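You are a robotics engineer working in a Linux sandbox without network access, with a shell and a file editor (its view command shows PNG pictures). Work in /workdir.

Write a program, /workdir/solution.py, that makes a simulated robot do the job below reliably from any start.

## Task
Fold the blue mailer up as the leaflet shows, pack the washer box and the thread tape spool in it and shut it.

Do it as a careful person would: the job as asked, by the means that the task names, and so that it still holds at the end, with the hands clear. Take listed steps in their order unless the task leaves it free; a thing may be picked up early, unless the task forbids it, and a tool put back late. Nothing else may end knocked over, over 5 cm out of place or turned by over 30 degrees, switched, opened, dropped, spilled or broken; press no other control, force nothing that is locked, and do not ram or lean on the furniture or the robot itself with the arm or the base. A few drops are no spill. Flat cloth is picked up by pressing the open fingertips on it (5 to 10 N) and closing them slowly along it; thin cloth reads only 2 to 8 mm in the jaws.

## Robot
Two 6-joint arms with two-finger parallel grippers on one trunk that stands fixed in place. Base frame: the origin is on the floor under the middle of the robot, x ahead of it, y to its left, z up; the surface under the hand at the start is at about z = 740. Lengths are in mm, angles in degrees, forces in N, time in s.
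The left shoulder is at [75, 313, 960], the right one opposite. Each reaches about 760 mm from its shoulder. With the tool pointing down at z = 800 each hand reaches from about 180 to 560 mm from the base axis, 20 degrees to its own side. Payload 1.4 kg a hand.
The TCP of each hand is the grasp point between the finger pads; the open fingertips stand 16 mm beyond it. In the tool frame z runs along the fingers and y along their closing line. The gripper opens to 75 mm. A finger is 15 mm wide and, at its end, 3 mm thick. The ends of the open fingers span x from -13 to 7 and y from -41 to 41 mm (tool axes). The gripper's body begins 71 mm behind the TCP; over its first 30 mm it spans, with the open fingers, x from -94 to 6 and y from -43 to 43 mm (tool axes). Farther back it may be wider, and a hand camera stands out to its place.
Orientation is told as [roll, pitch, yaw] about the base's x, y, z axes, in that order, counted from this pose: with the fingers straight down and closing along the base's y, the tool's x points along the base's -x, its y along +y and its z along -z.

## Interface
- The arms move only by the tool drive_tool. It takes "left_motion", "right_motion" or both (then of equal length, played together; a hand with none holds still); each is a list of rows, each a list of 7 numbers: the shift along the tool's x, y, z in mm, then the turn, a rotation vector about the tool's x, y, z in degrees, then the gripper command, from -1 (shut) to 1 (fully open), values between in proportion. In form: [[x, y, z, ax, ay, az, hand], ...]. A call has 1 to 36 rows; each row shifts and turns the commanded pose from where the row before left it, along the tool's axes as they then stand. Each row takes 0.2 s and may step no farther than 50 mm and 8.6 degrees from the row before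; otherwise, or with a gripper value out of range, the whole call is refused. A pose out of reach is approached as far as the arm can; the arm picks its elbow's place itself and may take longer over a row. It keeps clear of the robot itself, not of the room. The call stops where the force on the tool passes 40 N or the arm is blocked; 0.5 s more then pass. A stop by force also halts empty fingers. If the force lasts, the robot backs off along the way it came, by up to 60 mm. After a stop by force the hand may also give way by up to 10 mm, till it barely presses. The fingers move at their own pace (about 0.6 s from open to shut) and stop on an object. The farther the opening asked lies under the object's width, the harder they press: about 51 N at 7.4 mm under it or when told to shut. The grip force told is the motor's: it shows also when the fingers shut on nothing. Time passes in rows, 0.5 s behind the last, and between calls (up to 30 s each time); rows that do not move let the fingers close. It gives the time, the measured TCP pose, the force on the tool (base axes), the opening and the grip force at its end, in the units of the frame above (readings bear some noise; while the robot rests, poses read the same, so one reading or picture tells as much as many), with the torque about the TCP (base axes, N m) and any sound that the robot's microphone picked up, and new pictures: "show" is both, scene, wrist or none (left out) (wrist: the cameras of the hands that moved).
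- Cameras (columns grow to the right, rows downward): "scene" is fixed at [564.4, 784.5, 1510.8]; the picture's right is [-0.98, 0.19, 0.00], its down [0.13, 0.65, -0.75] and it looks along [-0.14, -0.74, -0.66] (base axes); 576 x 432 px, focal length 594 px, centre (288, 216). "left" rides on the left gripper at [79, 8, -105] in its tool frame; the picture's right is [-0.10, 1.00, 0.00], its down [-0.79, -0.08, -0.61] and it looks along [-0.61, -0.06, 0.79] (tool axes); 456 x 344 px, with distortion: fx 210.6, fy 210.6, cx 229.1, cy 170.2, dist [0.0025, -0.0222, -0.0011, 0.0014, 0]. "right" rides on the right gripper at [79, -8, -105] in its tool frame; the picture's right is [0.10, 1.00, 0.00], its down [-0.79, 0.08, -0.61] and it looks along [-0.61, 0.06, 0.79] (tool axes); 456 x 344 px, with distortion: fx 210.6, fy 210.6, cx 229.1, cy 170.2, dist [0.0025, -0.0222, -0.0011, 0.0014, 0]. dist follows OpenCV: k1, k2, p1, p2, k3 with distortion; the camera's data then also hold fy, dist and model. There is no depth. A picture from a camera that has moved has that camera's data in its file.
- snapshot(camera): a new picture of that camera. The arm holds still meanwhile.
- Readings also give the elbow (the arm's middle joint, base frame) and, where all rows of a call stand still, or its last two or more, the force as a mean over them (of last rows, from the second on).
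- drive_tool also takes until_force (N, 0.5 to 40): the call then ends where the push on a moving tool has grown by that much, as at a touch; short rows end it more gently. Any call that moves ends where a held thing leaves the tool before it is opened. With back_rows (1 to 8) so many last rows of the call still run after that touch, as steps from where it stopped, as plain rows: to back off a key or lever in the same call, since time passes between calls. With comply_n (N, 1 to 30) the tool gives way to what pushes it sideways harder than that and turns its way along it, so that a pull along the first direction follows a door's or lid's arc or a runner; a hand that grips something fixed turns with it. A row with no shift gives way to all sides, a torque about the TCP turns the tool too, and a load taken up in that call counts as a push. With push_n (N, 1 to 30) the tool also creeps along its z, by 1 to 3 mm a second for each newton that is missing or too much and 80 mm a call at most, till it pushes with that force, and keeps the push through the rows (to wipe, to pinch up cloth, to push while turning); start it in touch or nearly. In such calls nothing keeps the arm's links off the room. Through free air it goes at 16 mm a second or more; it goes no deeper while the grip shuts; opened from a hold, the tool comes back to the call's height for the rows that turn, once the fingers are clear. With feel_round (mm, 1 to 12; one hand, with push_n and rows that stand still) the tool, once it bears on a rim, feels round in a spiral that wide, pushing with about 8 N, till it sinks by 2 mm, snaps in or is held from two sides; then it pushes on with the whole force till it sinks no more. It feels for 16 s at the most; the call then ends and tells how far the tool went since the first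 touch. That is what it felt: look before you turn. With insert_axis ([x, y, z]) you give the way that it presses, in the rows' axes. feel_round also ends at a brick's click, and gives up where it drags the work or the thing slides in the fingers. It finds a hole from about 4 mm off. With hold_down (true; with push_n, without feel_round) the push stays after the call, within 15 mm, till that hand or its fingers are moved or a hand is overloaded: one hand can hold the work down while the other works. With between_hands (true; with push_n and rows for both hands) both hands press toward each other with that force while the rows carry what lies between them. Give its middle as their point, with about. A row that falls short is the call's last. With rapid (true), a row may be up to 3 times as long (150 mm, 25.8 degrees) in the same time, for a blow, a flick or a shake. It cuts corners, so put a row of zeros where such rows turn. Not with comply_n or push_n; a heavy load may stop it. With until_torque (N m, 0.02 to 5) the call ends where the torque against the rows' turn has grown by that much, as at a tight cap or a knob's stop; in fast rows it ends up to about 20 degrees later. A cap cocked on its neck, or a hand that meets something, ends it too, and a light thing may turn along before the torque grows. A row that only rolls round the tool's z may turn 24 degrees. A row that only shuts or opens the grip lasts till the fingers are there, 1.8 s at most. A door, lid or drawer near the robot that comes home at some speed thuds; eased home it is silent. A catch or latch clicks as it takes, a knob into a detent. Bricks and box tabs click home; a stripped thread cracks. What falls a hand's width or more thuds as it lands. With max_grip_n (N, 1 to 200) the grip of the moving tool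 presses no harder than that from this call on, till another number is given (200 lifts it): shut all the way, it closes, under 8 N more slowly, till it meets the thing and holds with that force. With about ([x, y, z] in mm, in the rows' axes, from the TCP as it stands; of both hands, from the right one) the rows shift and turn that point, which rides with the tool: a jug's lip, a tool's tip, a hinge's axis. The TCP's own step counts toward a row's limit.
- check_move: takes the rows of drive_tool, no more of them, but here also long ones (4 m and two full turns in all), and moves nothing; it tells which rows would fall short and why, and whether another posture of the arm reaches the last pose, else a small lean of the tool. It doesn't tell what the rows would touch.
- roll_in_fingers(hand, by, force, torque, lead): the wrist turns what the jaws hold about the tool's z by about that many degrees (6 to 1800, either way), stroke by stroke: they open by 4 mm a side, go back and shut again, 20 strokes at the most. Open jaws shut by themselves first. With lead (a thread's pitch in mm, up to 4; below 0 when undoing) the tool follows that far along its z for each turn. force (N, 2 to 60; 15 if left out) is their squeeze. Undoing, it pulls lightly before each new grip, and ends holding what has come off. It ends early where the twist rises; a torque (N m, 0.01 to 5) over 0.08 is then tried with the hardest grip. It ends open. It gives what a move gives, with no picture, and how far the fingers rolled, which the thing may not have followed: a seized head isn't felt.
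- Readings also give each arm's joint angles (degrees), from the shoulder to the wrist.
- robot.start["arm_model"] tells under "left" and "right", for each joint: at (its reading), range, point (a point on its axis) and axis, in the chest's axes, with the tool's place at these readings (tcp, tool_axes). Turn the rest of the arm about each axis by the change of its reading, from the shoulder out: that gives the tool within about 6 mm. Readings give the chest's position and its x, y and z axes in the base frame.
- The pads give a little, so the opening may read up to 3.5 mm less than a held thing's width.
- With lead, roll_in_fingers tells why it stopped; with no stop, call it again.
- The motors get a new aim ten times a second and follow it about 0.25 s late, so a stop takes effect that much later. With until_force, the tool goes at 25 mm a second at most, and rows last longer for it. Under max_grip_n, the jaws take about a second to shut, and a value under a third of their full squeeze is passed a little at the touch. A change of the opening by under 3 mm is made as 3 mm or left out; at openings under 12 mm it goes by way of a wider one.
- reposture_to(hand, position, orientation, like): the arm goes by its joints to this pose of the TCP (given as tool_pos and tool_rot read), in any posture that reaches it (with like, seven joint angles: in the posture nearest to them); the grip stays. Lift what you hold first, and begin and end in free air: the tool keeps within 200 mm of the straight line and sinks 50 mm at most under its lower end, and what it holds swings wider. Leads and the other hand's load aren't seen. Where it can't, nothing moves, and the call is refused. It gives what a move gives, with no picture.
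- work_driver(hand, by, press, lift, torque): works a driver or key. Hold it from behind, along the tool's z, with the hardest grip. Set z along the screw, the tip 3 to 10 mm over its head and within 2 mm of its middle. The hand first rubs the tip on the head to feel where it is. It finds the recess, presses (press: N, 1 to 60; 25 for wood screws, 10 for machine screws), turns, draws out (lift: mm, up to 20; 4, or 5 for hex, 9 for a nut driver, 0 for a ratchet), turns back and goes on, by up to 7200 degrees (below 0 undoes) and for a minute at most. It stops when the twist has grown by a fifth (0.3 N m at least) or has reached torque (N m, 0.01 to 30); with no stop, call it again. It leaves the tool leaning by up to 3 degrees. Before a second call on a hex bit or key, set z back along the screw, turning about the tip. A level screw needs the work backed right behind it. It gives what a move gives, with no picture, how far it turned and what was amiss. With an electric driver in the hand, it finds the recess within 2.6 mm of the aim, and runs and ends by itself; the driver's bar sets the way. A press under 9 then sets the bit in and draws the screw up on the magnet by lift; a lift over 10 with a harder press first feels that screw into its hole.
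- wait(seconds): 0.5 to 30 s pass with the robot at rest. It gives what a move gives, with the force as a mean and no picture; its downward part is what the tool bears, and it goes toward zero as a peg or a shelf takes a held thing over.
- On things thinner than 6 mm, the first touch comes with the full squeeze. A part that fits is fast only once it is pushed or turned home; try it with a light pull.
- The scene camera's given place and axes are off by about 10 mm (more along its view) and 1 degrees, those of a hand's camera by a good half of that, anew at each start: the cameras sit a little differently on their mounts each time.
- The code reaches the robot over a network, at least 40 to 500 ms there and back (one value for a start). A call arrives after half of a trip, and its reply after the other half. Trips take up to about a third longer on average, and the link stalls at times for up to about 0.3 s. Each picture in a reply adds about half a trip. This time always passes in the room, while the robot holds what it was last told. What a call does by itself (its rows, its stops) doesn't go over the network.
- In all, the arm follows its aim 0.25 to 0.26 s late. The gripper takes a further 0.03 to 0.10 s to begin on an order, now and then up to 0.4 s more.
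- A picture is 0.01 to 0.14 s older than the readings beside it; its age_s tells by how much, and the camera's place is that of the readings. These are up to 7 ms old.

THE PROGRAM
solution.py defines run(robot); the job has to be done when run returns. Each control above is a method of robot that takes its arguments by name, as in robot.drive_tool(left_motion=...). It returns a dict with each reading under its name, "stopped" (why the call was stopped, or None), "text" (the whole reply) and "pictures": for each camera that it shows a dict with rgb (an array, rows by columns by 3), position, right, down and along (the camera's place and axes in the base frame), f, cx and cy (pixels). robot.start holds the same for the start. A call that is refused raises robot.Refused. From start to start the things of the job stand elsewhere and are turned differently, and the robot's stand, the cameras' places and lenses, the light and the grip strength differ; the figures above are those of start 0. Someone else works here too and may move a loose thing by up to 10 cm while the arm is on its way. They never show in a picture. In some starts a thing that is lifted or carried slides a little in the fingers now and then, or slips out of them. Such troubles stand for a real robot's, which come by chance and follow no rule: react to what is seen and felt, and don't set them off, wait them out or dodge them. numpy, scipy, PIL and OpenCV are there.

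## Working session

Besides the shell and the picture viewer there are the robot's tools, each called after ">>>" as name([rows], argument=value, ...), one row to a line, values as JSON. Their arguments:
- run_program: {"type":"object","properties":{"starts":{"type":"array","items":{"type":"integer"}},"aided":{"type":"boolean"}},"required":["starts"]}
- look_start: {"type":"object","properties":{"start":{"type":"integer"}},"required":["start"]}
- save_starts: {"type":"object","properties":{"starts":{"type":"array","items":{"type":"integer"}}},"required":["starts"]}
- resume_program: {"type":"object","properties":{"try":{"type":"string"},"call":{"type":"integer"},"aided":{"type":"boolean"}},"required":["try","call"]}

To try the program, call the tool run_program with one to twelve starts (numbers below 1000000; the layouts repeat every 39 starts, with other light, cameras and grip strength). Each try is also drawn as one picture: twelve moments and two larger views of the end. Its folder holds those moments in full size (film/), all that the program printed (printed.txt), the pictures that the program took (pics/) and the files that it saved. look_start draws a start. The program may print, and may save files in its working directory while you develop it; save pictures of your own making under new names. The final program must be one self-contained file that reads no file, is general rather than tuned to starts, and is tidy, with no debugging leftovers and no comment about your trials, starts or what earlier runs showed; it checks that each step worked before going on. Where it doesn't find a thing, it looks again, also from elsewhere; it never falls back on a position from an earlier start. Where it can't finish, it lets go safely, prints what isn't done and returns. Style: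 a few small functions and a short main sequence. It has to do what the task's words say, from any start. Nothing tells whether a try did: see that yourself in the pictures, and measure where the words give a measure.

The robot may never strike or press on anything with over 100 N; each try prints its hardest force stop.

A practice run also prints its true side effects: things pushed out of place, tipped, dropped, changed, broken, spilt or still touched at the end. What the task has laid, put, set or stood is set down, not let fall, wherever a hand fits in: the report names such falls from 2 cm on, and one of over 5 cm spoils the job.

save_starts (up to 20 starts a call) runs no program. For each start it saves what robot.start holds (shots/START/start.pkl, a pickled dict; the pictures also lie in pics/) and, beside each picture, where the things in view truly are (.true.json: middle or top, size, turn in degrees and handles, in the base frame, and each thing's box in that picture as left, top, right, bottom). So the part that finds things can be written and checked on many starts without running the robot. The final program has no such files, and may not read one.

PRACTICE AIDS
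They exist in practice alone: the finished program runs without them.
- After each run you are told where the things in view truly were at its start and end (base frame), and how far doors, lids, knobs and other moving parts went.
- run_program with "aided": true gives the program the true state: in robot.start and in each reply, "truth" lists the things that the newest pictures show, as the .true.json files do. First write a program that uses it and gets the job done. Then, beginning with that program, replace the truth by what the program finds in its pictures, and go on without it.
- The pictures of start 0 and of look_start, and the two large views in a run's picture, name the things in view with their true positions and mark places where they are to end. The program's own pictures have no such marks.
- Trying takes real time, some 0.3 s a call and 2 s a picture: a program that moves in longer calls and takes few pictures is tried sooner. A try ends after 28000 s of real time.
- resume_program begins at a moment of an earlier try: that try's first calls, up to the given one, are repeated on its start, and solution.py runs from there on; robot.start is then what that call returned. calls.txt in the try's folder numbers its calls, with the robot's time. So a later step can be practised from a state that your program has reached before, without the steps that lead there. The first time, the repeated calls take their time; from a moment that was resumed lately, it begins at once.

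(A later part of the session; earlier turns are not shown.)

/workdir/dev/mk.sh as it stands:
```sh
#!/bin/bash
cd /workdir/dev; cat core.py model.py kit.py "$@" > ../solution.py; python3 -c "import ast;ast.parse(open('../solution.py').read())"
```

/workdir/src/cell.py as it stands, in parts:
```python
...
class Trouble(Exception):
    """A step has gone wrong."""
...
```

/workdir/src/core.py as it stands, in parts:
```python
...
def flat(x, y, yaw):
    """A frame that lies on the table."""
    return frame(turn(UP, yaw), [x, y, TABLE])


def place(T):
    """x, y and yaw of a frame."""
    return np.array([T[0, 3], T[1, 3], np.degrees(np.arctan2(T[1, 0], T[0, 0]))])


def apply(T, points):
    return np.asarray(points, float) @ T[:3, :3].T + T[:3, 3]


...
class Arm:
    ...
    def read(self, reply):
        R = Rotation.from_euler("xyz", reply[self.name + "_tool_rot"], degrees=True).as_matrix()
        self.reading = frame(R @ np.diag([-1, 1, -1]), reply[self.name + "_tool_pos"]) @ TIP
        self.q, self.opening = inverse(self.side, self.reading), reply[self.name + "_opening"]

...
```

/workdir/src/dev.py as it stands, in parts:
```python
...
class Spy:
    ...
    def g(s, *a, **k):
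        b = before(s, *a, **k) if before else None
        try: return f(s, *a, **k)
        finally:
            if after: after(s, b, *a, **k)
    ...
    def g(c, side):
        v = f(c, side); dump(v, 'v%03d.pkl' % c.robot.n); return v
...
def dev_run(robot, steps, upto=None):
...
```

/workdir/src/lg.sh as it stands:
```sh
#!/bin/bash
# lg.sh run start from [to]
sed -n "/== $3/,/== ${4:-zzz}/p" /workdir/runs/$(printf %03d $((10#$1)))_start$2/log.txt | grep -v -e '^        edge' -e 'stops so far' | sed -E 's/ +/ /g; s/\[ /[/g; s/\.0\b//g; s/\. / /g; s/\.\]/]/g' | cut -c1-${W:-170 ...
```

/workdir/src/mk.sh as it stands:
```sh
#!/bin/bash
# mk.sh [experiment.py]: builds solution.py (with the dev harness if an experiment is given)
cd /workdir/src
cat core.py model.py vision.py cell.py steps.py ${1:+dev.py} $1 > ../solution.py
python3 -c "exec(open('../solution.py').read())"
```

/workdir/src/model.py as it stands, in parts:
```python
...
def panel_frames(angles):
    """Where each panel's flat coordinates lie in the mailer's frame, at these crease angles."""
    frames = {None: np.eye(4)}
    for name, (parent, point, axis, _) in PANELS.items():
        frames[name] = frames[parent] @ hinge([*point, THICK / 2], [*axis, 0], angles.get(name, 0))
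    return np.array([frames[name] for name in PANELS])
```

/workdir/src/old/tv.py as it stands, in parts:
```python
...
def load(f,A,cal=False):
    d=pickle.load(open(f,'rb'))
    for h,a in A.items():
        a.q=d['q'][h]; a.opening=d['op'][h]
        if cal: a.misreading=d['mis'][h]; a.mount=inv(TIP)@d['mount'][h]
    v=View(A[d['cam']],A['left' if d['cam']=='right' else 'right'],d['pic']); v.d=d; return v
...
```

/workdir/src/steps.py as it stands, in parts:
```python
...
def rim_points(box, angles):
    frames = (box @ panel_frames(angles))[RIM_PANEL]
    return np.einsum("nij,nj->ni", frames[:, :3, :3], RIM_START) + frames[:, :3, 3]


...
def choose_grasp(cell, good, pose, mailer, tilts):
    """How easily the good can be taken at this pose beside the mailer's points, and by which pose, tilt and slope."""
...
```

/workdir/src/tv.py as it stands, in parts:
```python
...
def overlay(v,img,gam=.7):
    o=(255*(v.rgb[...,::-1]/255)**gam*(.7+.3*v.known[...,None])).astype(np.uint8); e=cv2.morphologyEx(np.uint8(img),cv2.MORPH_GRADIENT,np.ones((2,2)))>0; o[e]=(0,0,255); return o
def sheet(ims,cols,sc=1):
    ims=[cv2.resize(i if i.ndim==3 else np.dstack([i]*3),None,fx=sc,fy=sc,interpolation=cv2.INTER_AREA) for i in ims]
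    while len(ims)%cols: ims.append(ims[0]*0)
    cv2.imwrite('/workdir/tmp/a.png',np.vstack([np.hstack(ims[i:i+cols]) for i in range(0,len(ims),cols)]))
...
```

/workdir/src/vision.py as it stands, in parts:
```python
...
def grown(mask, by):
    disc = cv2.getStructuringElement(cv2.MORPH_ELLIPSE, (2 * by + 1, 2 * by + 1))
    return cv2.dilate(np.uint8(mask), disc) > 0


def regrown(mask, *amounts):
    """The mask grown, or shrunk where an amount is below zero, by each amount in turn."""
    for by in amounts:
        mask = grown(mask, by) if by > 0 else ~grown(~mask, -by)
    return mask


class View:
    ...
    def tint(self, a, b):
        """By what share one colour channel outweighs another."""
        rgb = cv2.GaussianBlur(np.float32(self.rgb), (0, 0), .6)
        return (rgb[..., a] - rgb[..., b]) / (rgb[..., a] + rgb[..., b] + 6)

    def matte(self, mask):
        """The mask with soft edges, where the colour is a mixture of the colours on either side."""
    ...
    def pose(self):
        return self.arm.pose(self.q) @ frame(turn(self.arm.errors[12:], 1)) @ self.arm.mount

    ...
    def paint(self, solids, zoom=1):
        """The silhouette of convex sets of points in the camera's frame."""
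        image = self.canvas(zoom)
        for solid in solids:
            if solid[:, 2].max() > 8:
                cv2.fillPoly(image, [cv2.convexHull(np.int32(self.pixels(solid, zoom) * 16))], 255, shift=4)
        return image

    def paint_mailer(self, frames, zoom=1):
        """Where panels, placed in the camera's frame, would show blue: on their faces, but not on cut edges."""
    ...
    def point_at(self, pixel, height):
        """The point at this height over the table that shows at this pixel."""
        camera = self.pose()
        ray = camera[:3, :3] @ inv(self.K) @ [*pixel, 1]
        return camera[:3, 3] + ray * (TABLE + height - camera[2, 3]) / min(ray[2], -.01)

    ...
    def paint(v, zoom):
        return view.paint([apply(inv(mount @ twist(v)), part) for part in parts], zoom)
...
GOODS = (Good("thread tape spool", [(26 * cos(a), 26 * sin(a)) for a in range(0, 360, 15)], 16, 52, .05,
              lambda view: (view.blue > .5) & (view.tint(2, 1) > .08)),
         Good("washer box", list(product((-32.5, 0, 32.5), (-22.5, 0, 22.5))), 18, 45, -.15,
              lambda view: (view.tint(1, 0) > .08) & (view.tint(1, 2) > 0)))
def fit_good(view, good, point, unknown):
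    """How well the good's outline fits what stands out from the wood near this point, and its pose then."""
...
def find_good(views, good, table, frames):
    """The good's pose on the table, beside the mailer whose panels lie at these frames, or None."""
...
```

```bash
cd /workdir/src; cat > t45.py <<'E'
exec(open('tv.py').read())
R='/workdir/runs/080_start239/'
c=load(R+'st_016_clearW.pkl')['cell']; g=GOODS[1]
print([place(p) for p in c.goods.values()])
ims=[]
for n in (11,18,28,38):
    v=load(R+'v%03d.pkl'%n); p=find_good([v],g,c.table,c.box@panel_frames({}))
    unk=grown(v.paint_mailer(inv(v.pose())@c.box@panel_frames({})),5)
    f,po=fit_good(v,g,c.goods[g][:3,3],unk)
    print(n,None if p is None else place(p),f,place(po),po[2,3])
    ims.append(overlay(v,v.paint([apply(inv(v.pose())@po,g.solid)]),.8))
    if n==18:
        m=rim_points(c.box,c.angles); e,h=choose_grasp(c,g,p,m,(18,32,42)); print(e,place(h[0]),h[1:])
sheet(ims,2,1.3)
E
python3 t45.py
```

```text
[array([620. , 240. , 173.9]), array([459.2, 151.6,  22. ])]
11 [459.2 151.6  22. ] 0.96353716 [460.2 158.8  49.7] 741.3942953385432
18 [445.1 168.   48.6] 0.58184034 [451.7 158.8 170. ] 738.4933299523599
14.0 [ 445.1  168.  -131.4] (18, 0)
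28 None 0.29212216 [463.5 160.5 124.3] 737.0671963782266
38 [462.9 174.6  30.4] 0.71897113 [455.8 169.6  28.6] 739.651410754921
```

View /workdir/tmp/a.png

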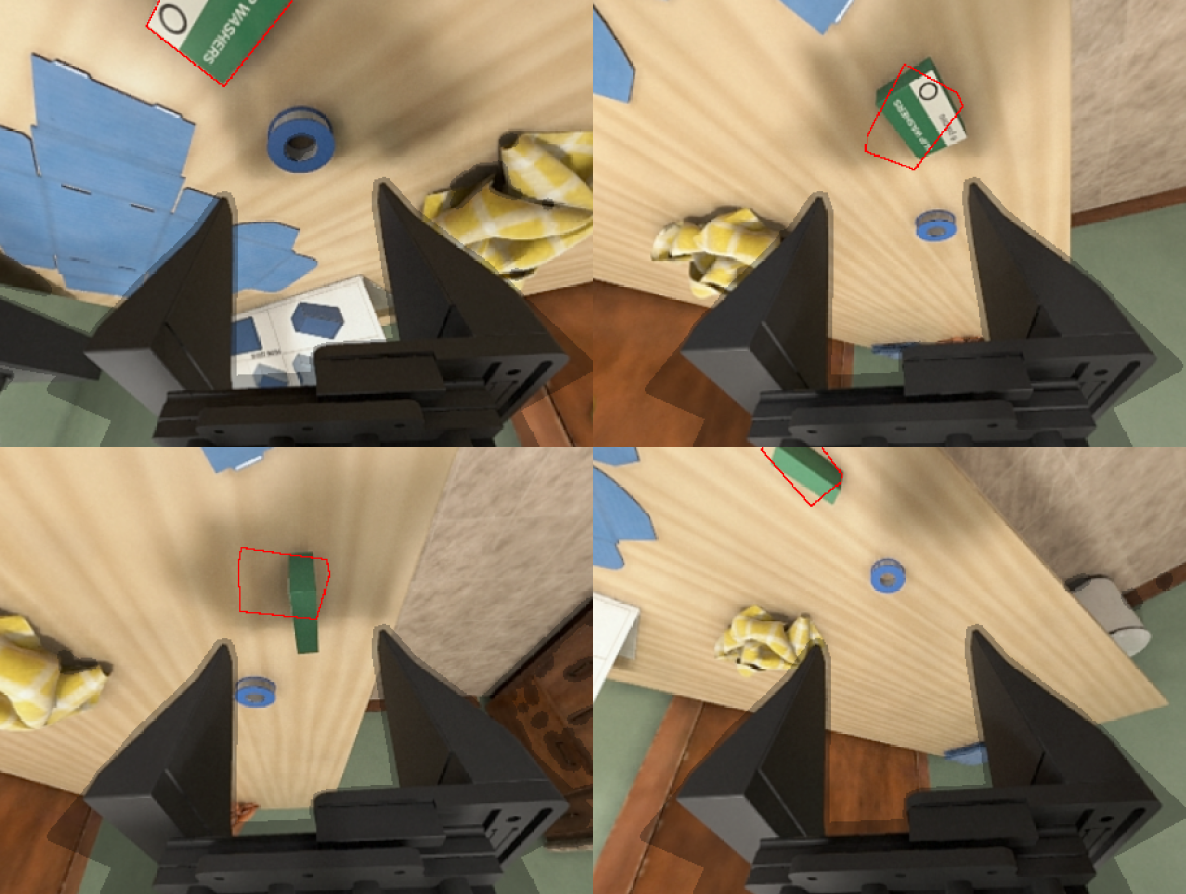

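```bash
cd /workdir/src; cat > t45.py <<'E'
exec(open('tv.py').read())
R='/workdir/runs/080_start239/'
c=load(R+'st_016_clearW.pkl')['cell']; g=GOODS[1]
v=load(R+'v018.pkl')
unk=grown(v.paint_mailer(inv(v.pose())@c.box@panel_frames({})),5)
col=grown(g.shows(v)*v.known*~unk,2); _,_,st,mid=cv2.connectedComponentsWithStats(np.uint8(col))
ims=[]
for a,m in zip(st[1:,4],mid[1:]):
    if a<300: continue
    p=v.point_at(m,14); f,po=fit_good(v,g,p,unk); print(a,m,p,f,place(po),po[2,3])
    pa=v.paint([apply(inv(v.pose())@po,g.solid)])
    near,warm=grown(v.paint([apply(inv(v.pose())@flat(*p[:2],0),g.solid)]),25)&~unk,v.tint(0,2)
    cool=(warm<np.percentile(warm[near],75)-.11)&~unk; print(np.percentile(warm[near],[25,50,75,90]).tolist())
    seen=v.matte(cool|regrown(cool*v.known,6,-6))
    ims+=[x[10:160,170:330] for x in (overlay(v,pa,1),np.uint8(seen*255),np.uint8(np.clip(warm*400+128,0,255)),np.uint8(np.clip(v.tint(1,2)*600+128,0,255)))]
sheet(ims,4,2)
E
python3 t45.py
```

```text
2394 [244.5  85. ] [438. 155. 754.] 0.91487724 [445.1 168.   48.6] 735.1283663519393
[0.14546677097678185, 0.2558784782886505, 0.2755393460392952, 0.2867620140314102]
```

View /workdir/tmp/a.png

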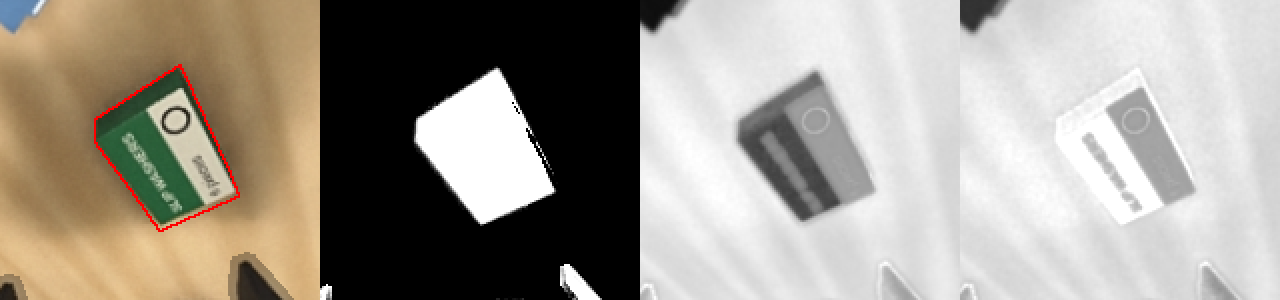

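```bash
cd /workdir/src; cat > x6.py <<'E'
NAMES='survey clearS clearW slide measure front back earRF earRB earLF earLB sideL sideR packS packW wingR flap wingL shut'.split()
STEPS=[(n,*s[1:]) for n,s in zip(NAMES,STEPS)]+[('end',None)]
SPLIT=('pick',)
_tl=truth_line
def truth_line(c): return ' '.join('%s %s %s t%s%s'%(k[:6],t['centre'],t.get('yaw'),t.get('tilt'),'' if k in c.robot.fresh else '?') for k,t in c.robot.true.items() if k in('washer box','thread tape spool'))
def DO(cell, step, *args): step(cell, *args); raise Trouble('done')
def run(robot): dev_run(robot,STEPS,'end')
E
./mk.sh x6.py
```

```text
(no output)
```

>>> resume_program(try="080_start239", call=16, aided=true)

```text
start 239: the program ran to its end; ended at 54 s after 43 calls; force stops 0; side effects: none; picture: runs/081_start239/film.png
truly, at the start (base frame, mm): blue mailer middle [301.0, -83.0, 741.0], turned -118.0 degrees; washer box middle [473.0, 161.0, 749.0], turned -131.0 degrees; blue mailer inside top [305.0, -85.0, 743.0], turned -118.0 degrees; thread tape spool middle [521.0, 74.0, 748.0], turned 30.0 degrees; blue mailer right outer wall middle [247.0, -187.0, 741.0], turned to -0.0 degrees (shut 90.0, open 0.0); blue mailer right back ear middle [324.0, -217.0, 741.0], turned to 0.0 degrees (shut 90.0, open 0.0); blue mailer right wall top middle [232.0, -216.0, 741.0], turned to 0.0 degrees (shut 90.0, open 0.0); blue mailer back wall middle [375.0, -121.0, 741.0], turned to -0.0 degrees (shut 90.0, open 0.0); blue mailer right inner wall middle [218.0, -244.0, 741.0], turned to 0.0 degrees (shut 90.0, open 0.0); blue mailer right front ear middle [179.0, -141.0, 741.0], turned to -0.0 degrees (shut 90.0, open 0.0); blue mailer front wall middle [228.0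, -44.0, 741.0], turned to 0.0 degrees (shut 90.0, open 0.0); blue mailer right lid wing middle [403.0, -246.0, 741.0], turned to 0.0 degrees (shut 90.0, open 0.0); blue mailer lid middle [447.0, -159.0, 741.0], turned to -0.0 degrees (shut 90.0, open 0.0); blue mailer left back ear middle [424.0, -24.0, 741.0], turned to 0.0 degrees (shut 90.0, open 0.0); blue mailer left outer wall middle [356.0, 22.0, 741.0], turned to -0.0 degrees (shut 90.0, open 0.0); blue mailer left front ear middle [279.0, 51.0, 741.0], turned to -0.0 degrees (shut 90.0, open 0.0)
truly, at the end (base frame, mm): blue mailer middle [301.0, -83.0, 741.0], turned -118.0 degrees; washer box middle [595.0, 340.0, 749.0], turned -176.0 degrees; blue mailer inside top [305.0, -85.0, 743.0], turned -118.0 degrees; thread tape spool middle [623.0, 239.0, 748.0], turned 102.0 degrees; leaflet middle [553.0, -400.0, 873.0], turned -136.0 degrees; blue mailer right lid wing middle [403.0, -246.0, 741.0], turned to 0.0 degrees (shut 90.0, open 0.0); blue mailer tuck flap middle [516.0, -195.0, 741.0], turned to -0.0 degrees (shut 90.0, open 0.0); blue mailer lid middle [447.0, -159.0, 741.0], turned to -0.0 degrees (shut 90.0, open 0.0); blue mailer right back ear middle [324.0, -217.0, 741.0], turned to 0.0 degrees (shut 90.0, open 0.0); blue mailer back wall middle [375.0, -121.0, 741.0], turned to -0.0 degrees (shut 90.0, open 0.0); blue mailer left lid wing middle [493.0, -72.0, 741.0], turned to 0.0 degrees (shut 90.0, open 0.0); blue mailer right outer wall middle [247.0, -187.0, 741.0], turned to -0.0 degrees (shut 90.0, open 0.0); blue mailer right wall top middle [232.0, -216.0, 741.0], turned to 0.0 degrees (shut 90.0, open 0.0); blue mailer right inner wall middle [218.0, -244.0, 741.0], turned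 to 0.0 degrees (shut 90.0, open 0.0); blue mailer left back ear middle [424.0, -24.0, 741.0], turned to 0.0 degrees (shut 90.0, open 0.0); blue mailer left inner wall middle [385.0, 78.0, 741.0], turned to 0.0 degrees (shut 90.0, open 0.0)
truly, parts that move: blue mailer right outer wall turns from 90 (shut) to 0 (open) degrees: -0 at the start, -0 to -0 on the way, -0 at the end; blue mailer right back ear turns from 90 (shut) to 0 (open) degrees: 0 at the start, 0 to 0 on the way, 0 at the end; blue mailer right wall top turns from 90 (shut) to 0 (open) degrees: 0 at the start, 0 to 0 on the way, 0 at the end; blue mailer back wall turns from 90 (shut) to 0 (open) degrees: -0 at the start, -0 to -0 on the way, -0 at the end; blue mailer right inner wall turns from 90 (shut) to 0 (open) degrees: 0 at the start, 0 to 0 on the way, 0 at the end; blue mailer right front ear turns from 90 (shut) to 0 (open) degrees: -0 at the start, -0 to -0 on the way, -0 at the end; blue mailer front wall turns from 90 (shut) to 0 (open) degrees: 0 at the start, 0 to 0 on the way, 0 at the end; blue mailer right lid wing turns from 90 (shut) to 0 (open) degrees: 0 at the start, 0 to 0 on the way, 0 at the end
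FAILED clearW done
```

```bash
cd /workdir/src; W=150 ./lg.sh 81 239 clearW; python3 - <<'E'
import cv2,glob,numpy as np
fs=sorted(glob.glob('/workdir/runs/081_start239/s0*.png')); print(fs)
ims=[cv2.imread(f)[:,576:1152] for f in fs]
ims=[cv2.resize(i,(456,344)) for i in ims]
while len(ims)%3: ims.append(ims[0]*0)
cv2.imwrite('/workdir/tmp/a.png',np.vstack([np.hstack(ims[i:i+3]) for i in range(0,len(ims),3)]))
E
grep -n "" ../runs/080_start239/calls.txt | sed -n 17,23p | cut -c1-200; grep TEXT ../runs/080_start239/log.txt | head
```

```text
== clearW (call 16)
 #17 reach_over:1376 t34 l p[-259 26 103] e[0.9 2.9 4.2] o72.5
 #19 pick:1385 t36 l p[-261 23 100] e[1.7 1.8 1.1] o72.5
 washer [473, 161, 749] -131 t0 thread [623, 239, 748] 102 t0
 #23 pick:1385 t37 l p[-282 25 33] e[1.7 -0.8 1.1] o72.5
 washer [473, 161, 749] -131 t0 thread [623, 239, 748] 102 t0
 #27 pick:1385 t39 l p[-288 26 17] e[0.4 -1.3 -0.1] o72.5
 washer [473, 161, 749] -131 t0 thread [623, 239, 748] 102 t0
 #31 pick:1385 t40 l p[-291 25 5] e[1.8 -3.5 1.2] o72.5
 washer [473, 161, 749] -131 t0 thread [623, 239, 748] 102 t0
 #35 pick:1386 t43 l p[-291 27 5] e[1.5 -1.2 1.3] o43.7
 washer [465, 169, 749] -131 t0 thread [623, 239, 748] 102 t0
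 #39 pick:1386 t44 l p[-291 27 5] e[1.7 -1 1.5] o43.7
 washer [465, 169, 749] -131 t0 thread [623, 239, 748] 102 t0
 #43 pick:1386 t45 l p[-291 27 5] e[1.8 -1.1 1.5] o43.7
 washer [465, 169, 749] -131 t0 thread [623, 239, 748] 102 t0
 #47 pick:1386 t46 l p[-291 27 5] e[1.8 -1.1 1.5] o43.7
 washer [465, 169, 749] -131 t0 thread [623, 239, 748] 102 t0
 #51 pick:1386 t48 l p[-291 29 33] e[1.9 0.8 -1.3] o43.7
 washer [467, 168, 776] -131 t1 thread [623, 239, 748] 102 t0
 #55 carry:1397 t50 l p[-505 65 33] e[0.3 -1.3 -0.8] o43.7
 #56 put:1403 t52 l p[-506 63 6] e[0 -3.3 1.9] o43.7
 #57 put:1406 t54 l p[-501 55 106] e[-2.5 0.6 -0.7] o51.6
FAILED clearW done
 washer [595, 340, 749] -176 t0 thread [623, 239, 748] 102 t0
end 54.1 cpu 2
['/workdir/runs/081_start239/s019.png', '/workdir/runs/081_start239/s023.png', '/workdir/runs/081_start239/s027.png', '/workdir/runs/081_start239/s031.png', '/workdir/runs/081_start239/s035.png', '/workdir/runs/081_start239/s039.png', '/workdir/runs/081_start239/s043.png', '/workdir/runs/081_start239/s047.png', '/workdir/runs/081_start239/s051.png']
17:17 33.7 s drive_tool
18:18 33.8 s snapshot
19:19 37.8 s drive_tool
20:20 42.8 s drive_tool
21:21 45.4 s drive_tool
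22:22 47.1 s drive_tool
23:23 49.6 s drive_tool
```

View /workdir/tmp/a.png

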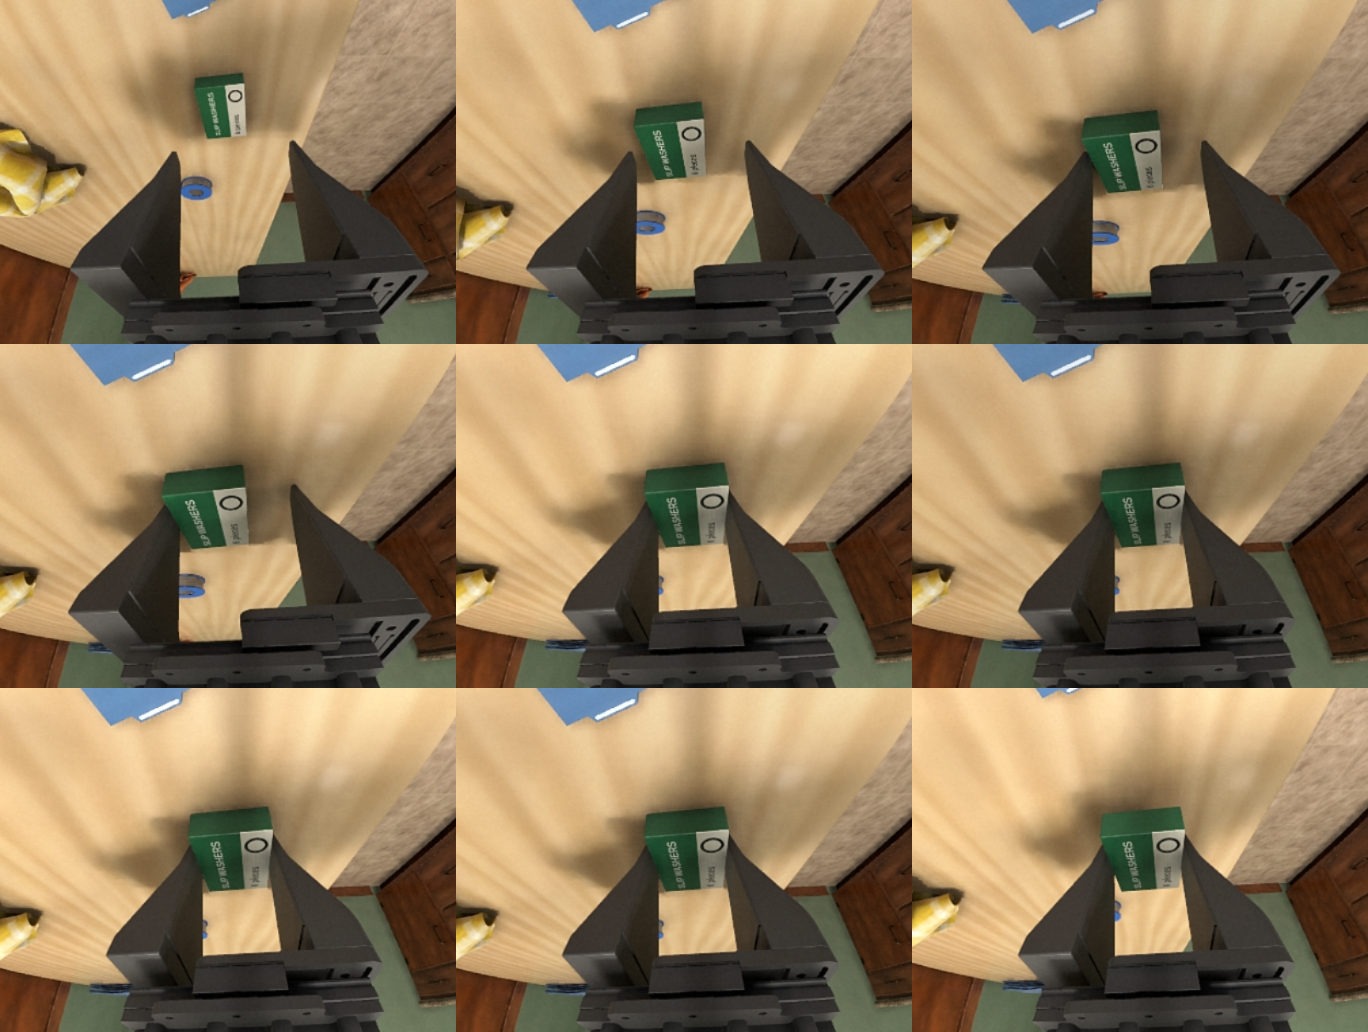

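```bash
cd /workdir; ls src; wc -l src/*.py
```

```text
cell.py
core.py
dev.py
dry.py
fault.txt
lg.sh
lk.py
lt.sh
mk.sh
model.py
old
rows.py
steps.py
steps_list.txt
t1.py
t10.py
t11.py
t12.py
t13.py
t14.py
t15.py
t16.py
t17.py
t18.py
t19.py
t2.py
t20.py
t21.py
t22.py
t23.py
t24.py
t25.py
t26.py
t27.py
t28.py
t29.py
t3.py
t30.py
t31.py
t32.py
t33.py
t34.py
t35.py
t36.py
t37.py
t38.py
t39.py
t4.py
t40.py
t41.py
t42.py
t43.py
t44.py
t45.py
t5.py
t6.py
t7.py
t8.py
t9.py
tv.py
vision.py
x1.py
x2.py
x3.py
x4.py
x5.py
x6.py
   131 src/cell.py
   259 src/core.py
   120 src/dev.py
    60 src/dry.py
     7 src/lk.py
    77 src/model.py
    31 src/rows.py
   886 src/steps.py
    12 src/t1.py
     7 src/t10.py
     3 src/t11.py
     8 src/t12.py
    25 src/t13.py
    15 src/t14.py
    17 src/t15.py
    11 src/t16.py
    15 src/t17.py
     9 src/t18.py
    17 src/t19.py
     8 src/t2.py
    10 src/t20.py
    16 src/t21.py
     5 src/t22.py
    12 src/t23.py
    24 src/t24.py
     6 src/t25.py
     9 src/t26.py
     9 src/t27.py
    10 src/t28.py
     7 src/t29.py
    47 src/t3.py
     7 src/t30.py
    15 src/t31.py
    22 src/t32.py
    10 src/t33.py
    11 src/t34.py
     7 src/t35.py
    43 src/t36.py
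     6 src/t37.py
    36 src/t38.py
    11 src/t39.py
    13 src/t4.py
    25 src/t40.py
    16 src/t41.py
    11 src/t42.py
     9 src/t43.py
    19 src/t44.py
    16 src/t45.py
     9 src/t5.py
    14 src/t6.py
    13 src/t7.py
     8 src/t8.py
    13 src/t9.py
    27 src/tv.py
   355 src/vision.py
     4 src/x1.py
    18 src/x2.py
    19 src/x3.py
     8 src/x4.py
    18 src/x5.py
     7 src/x6.py
  2663 total
```

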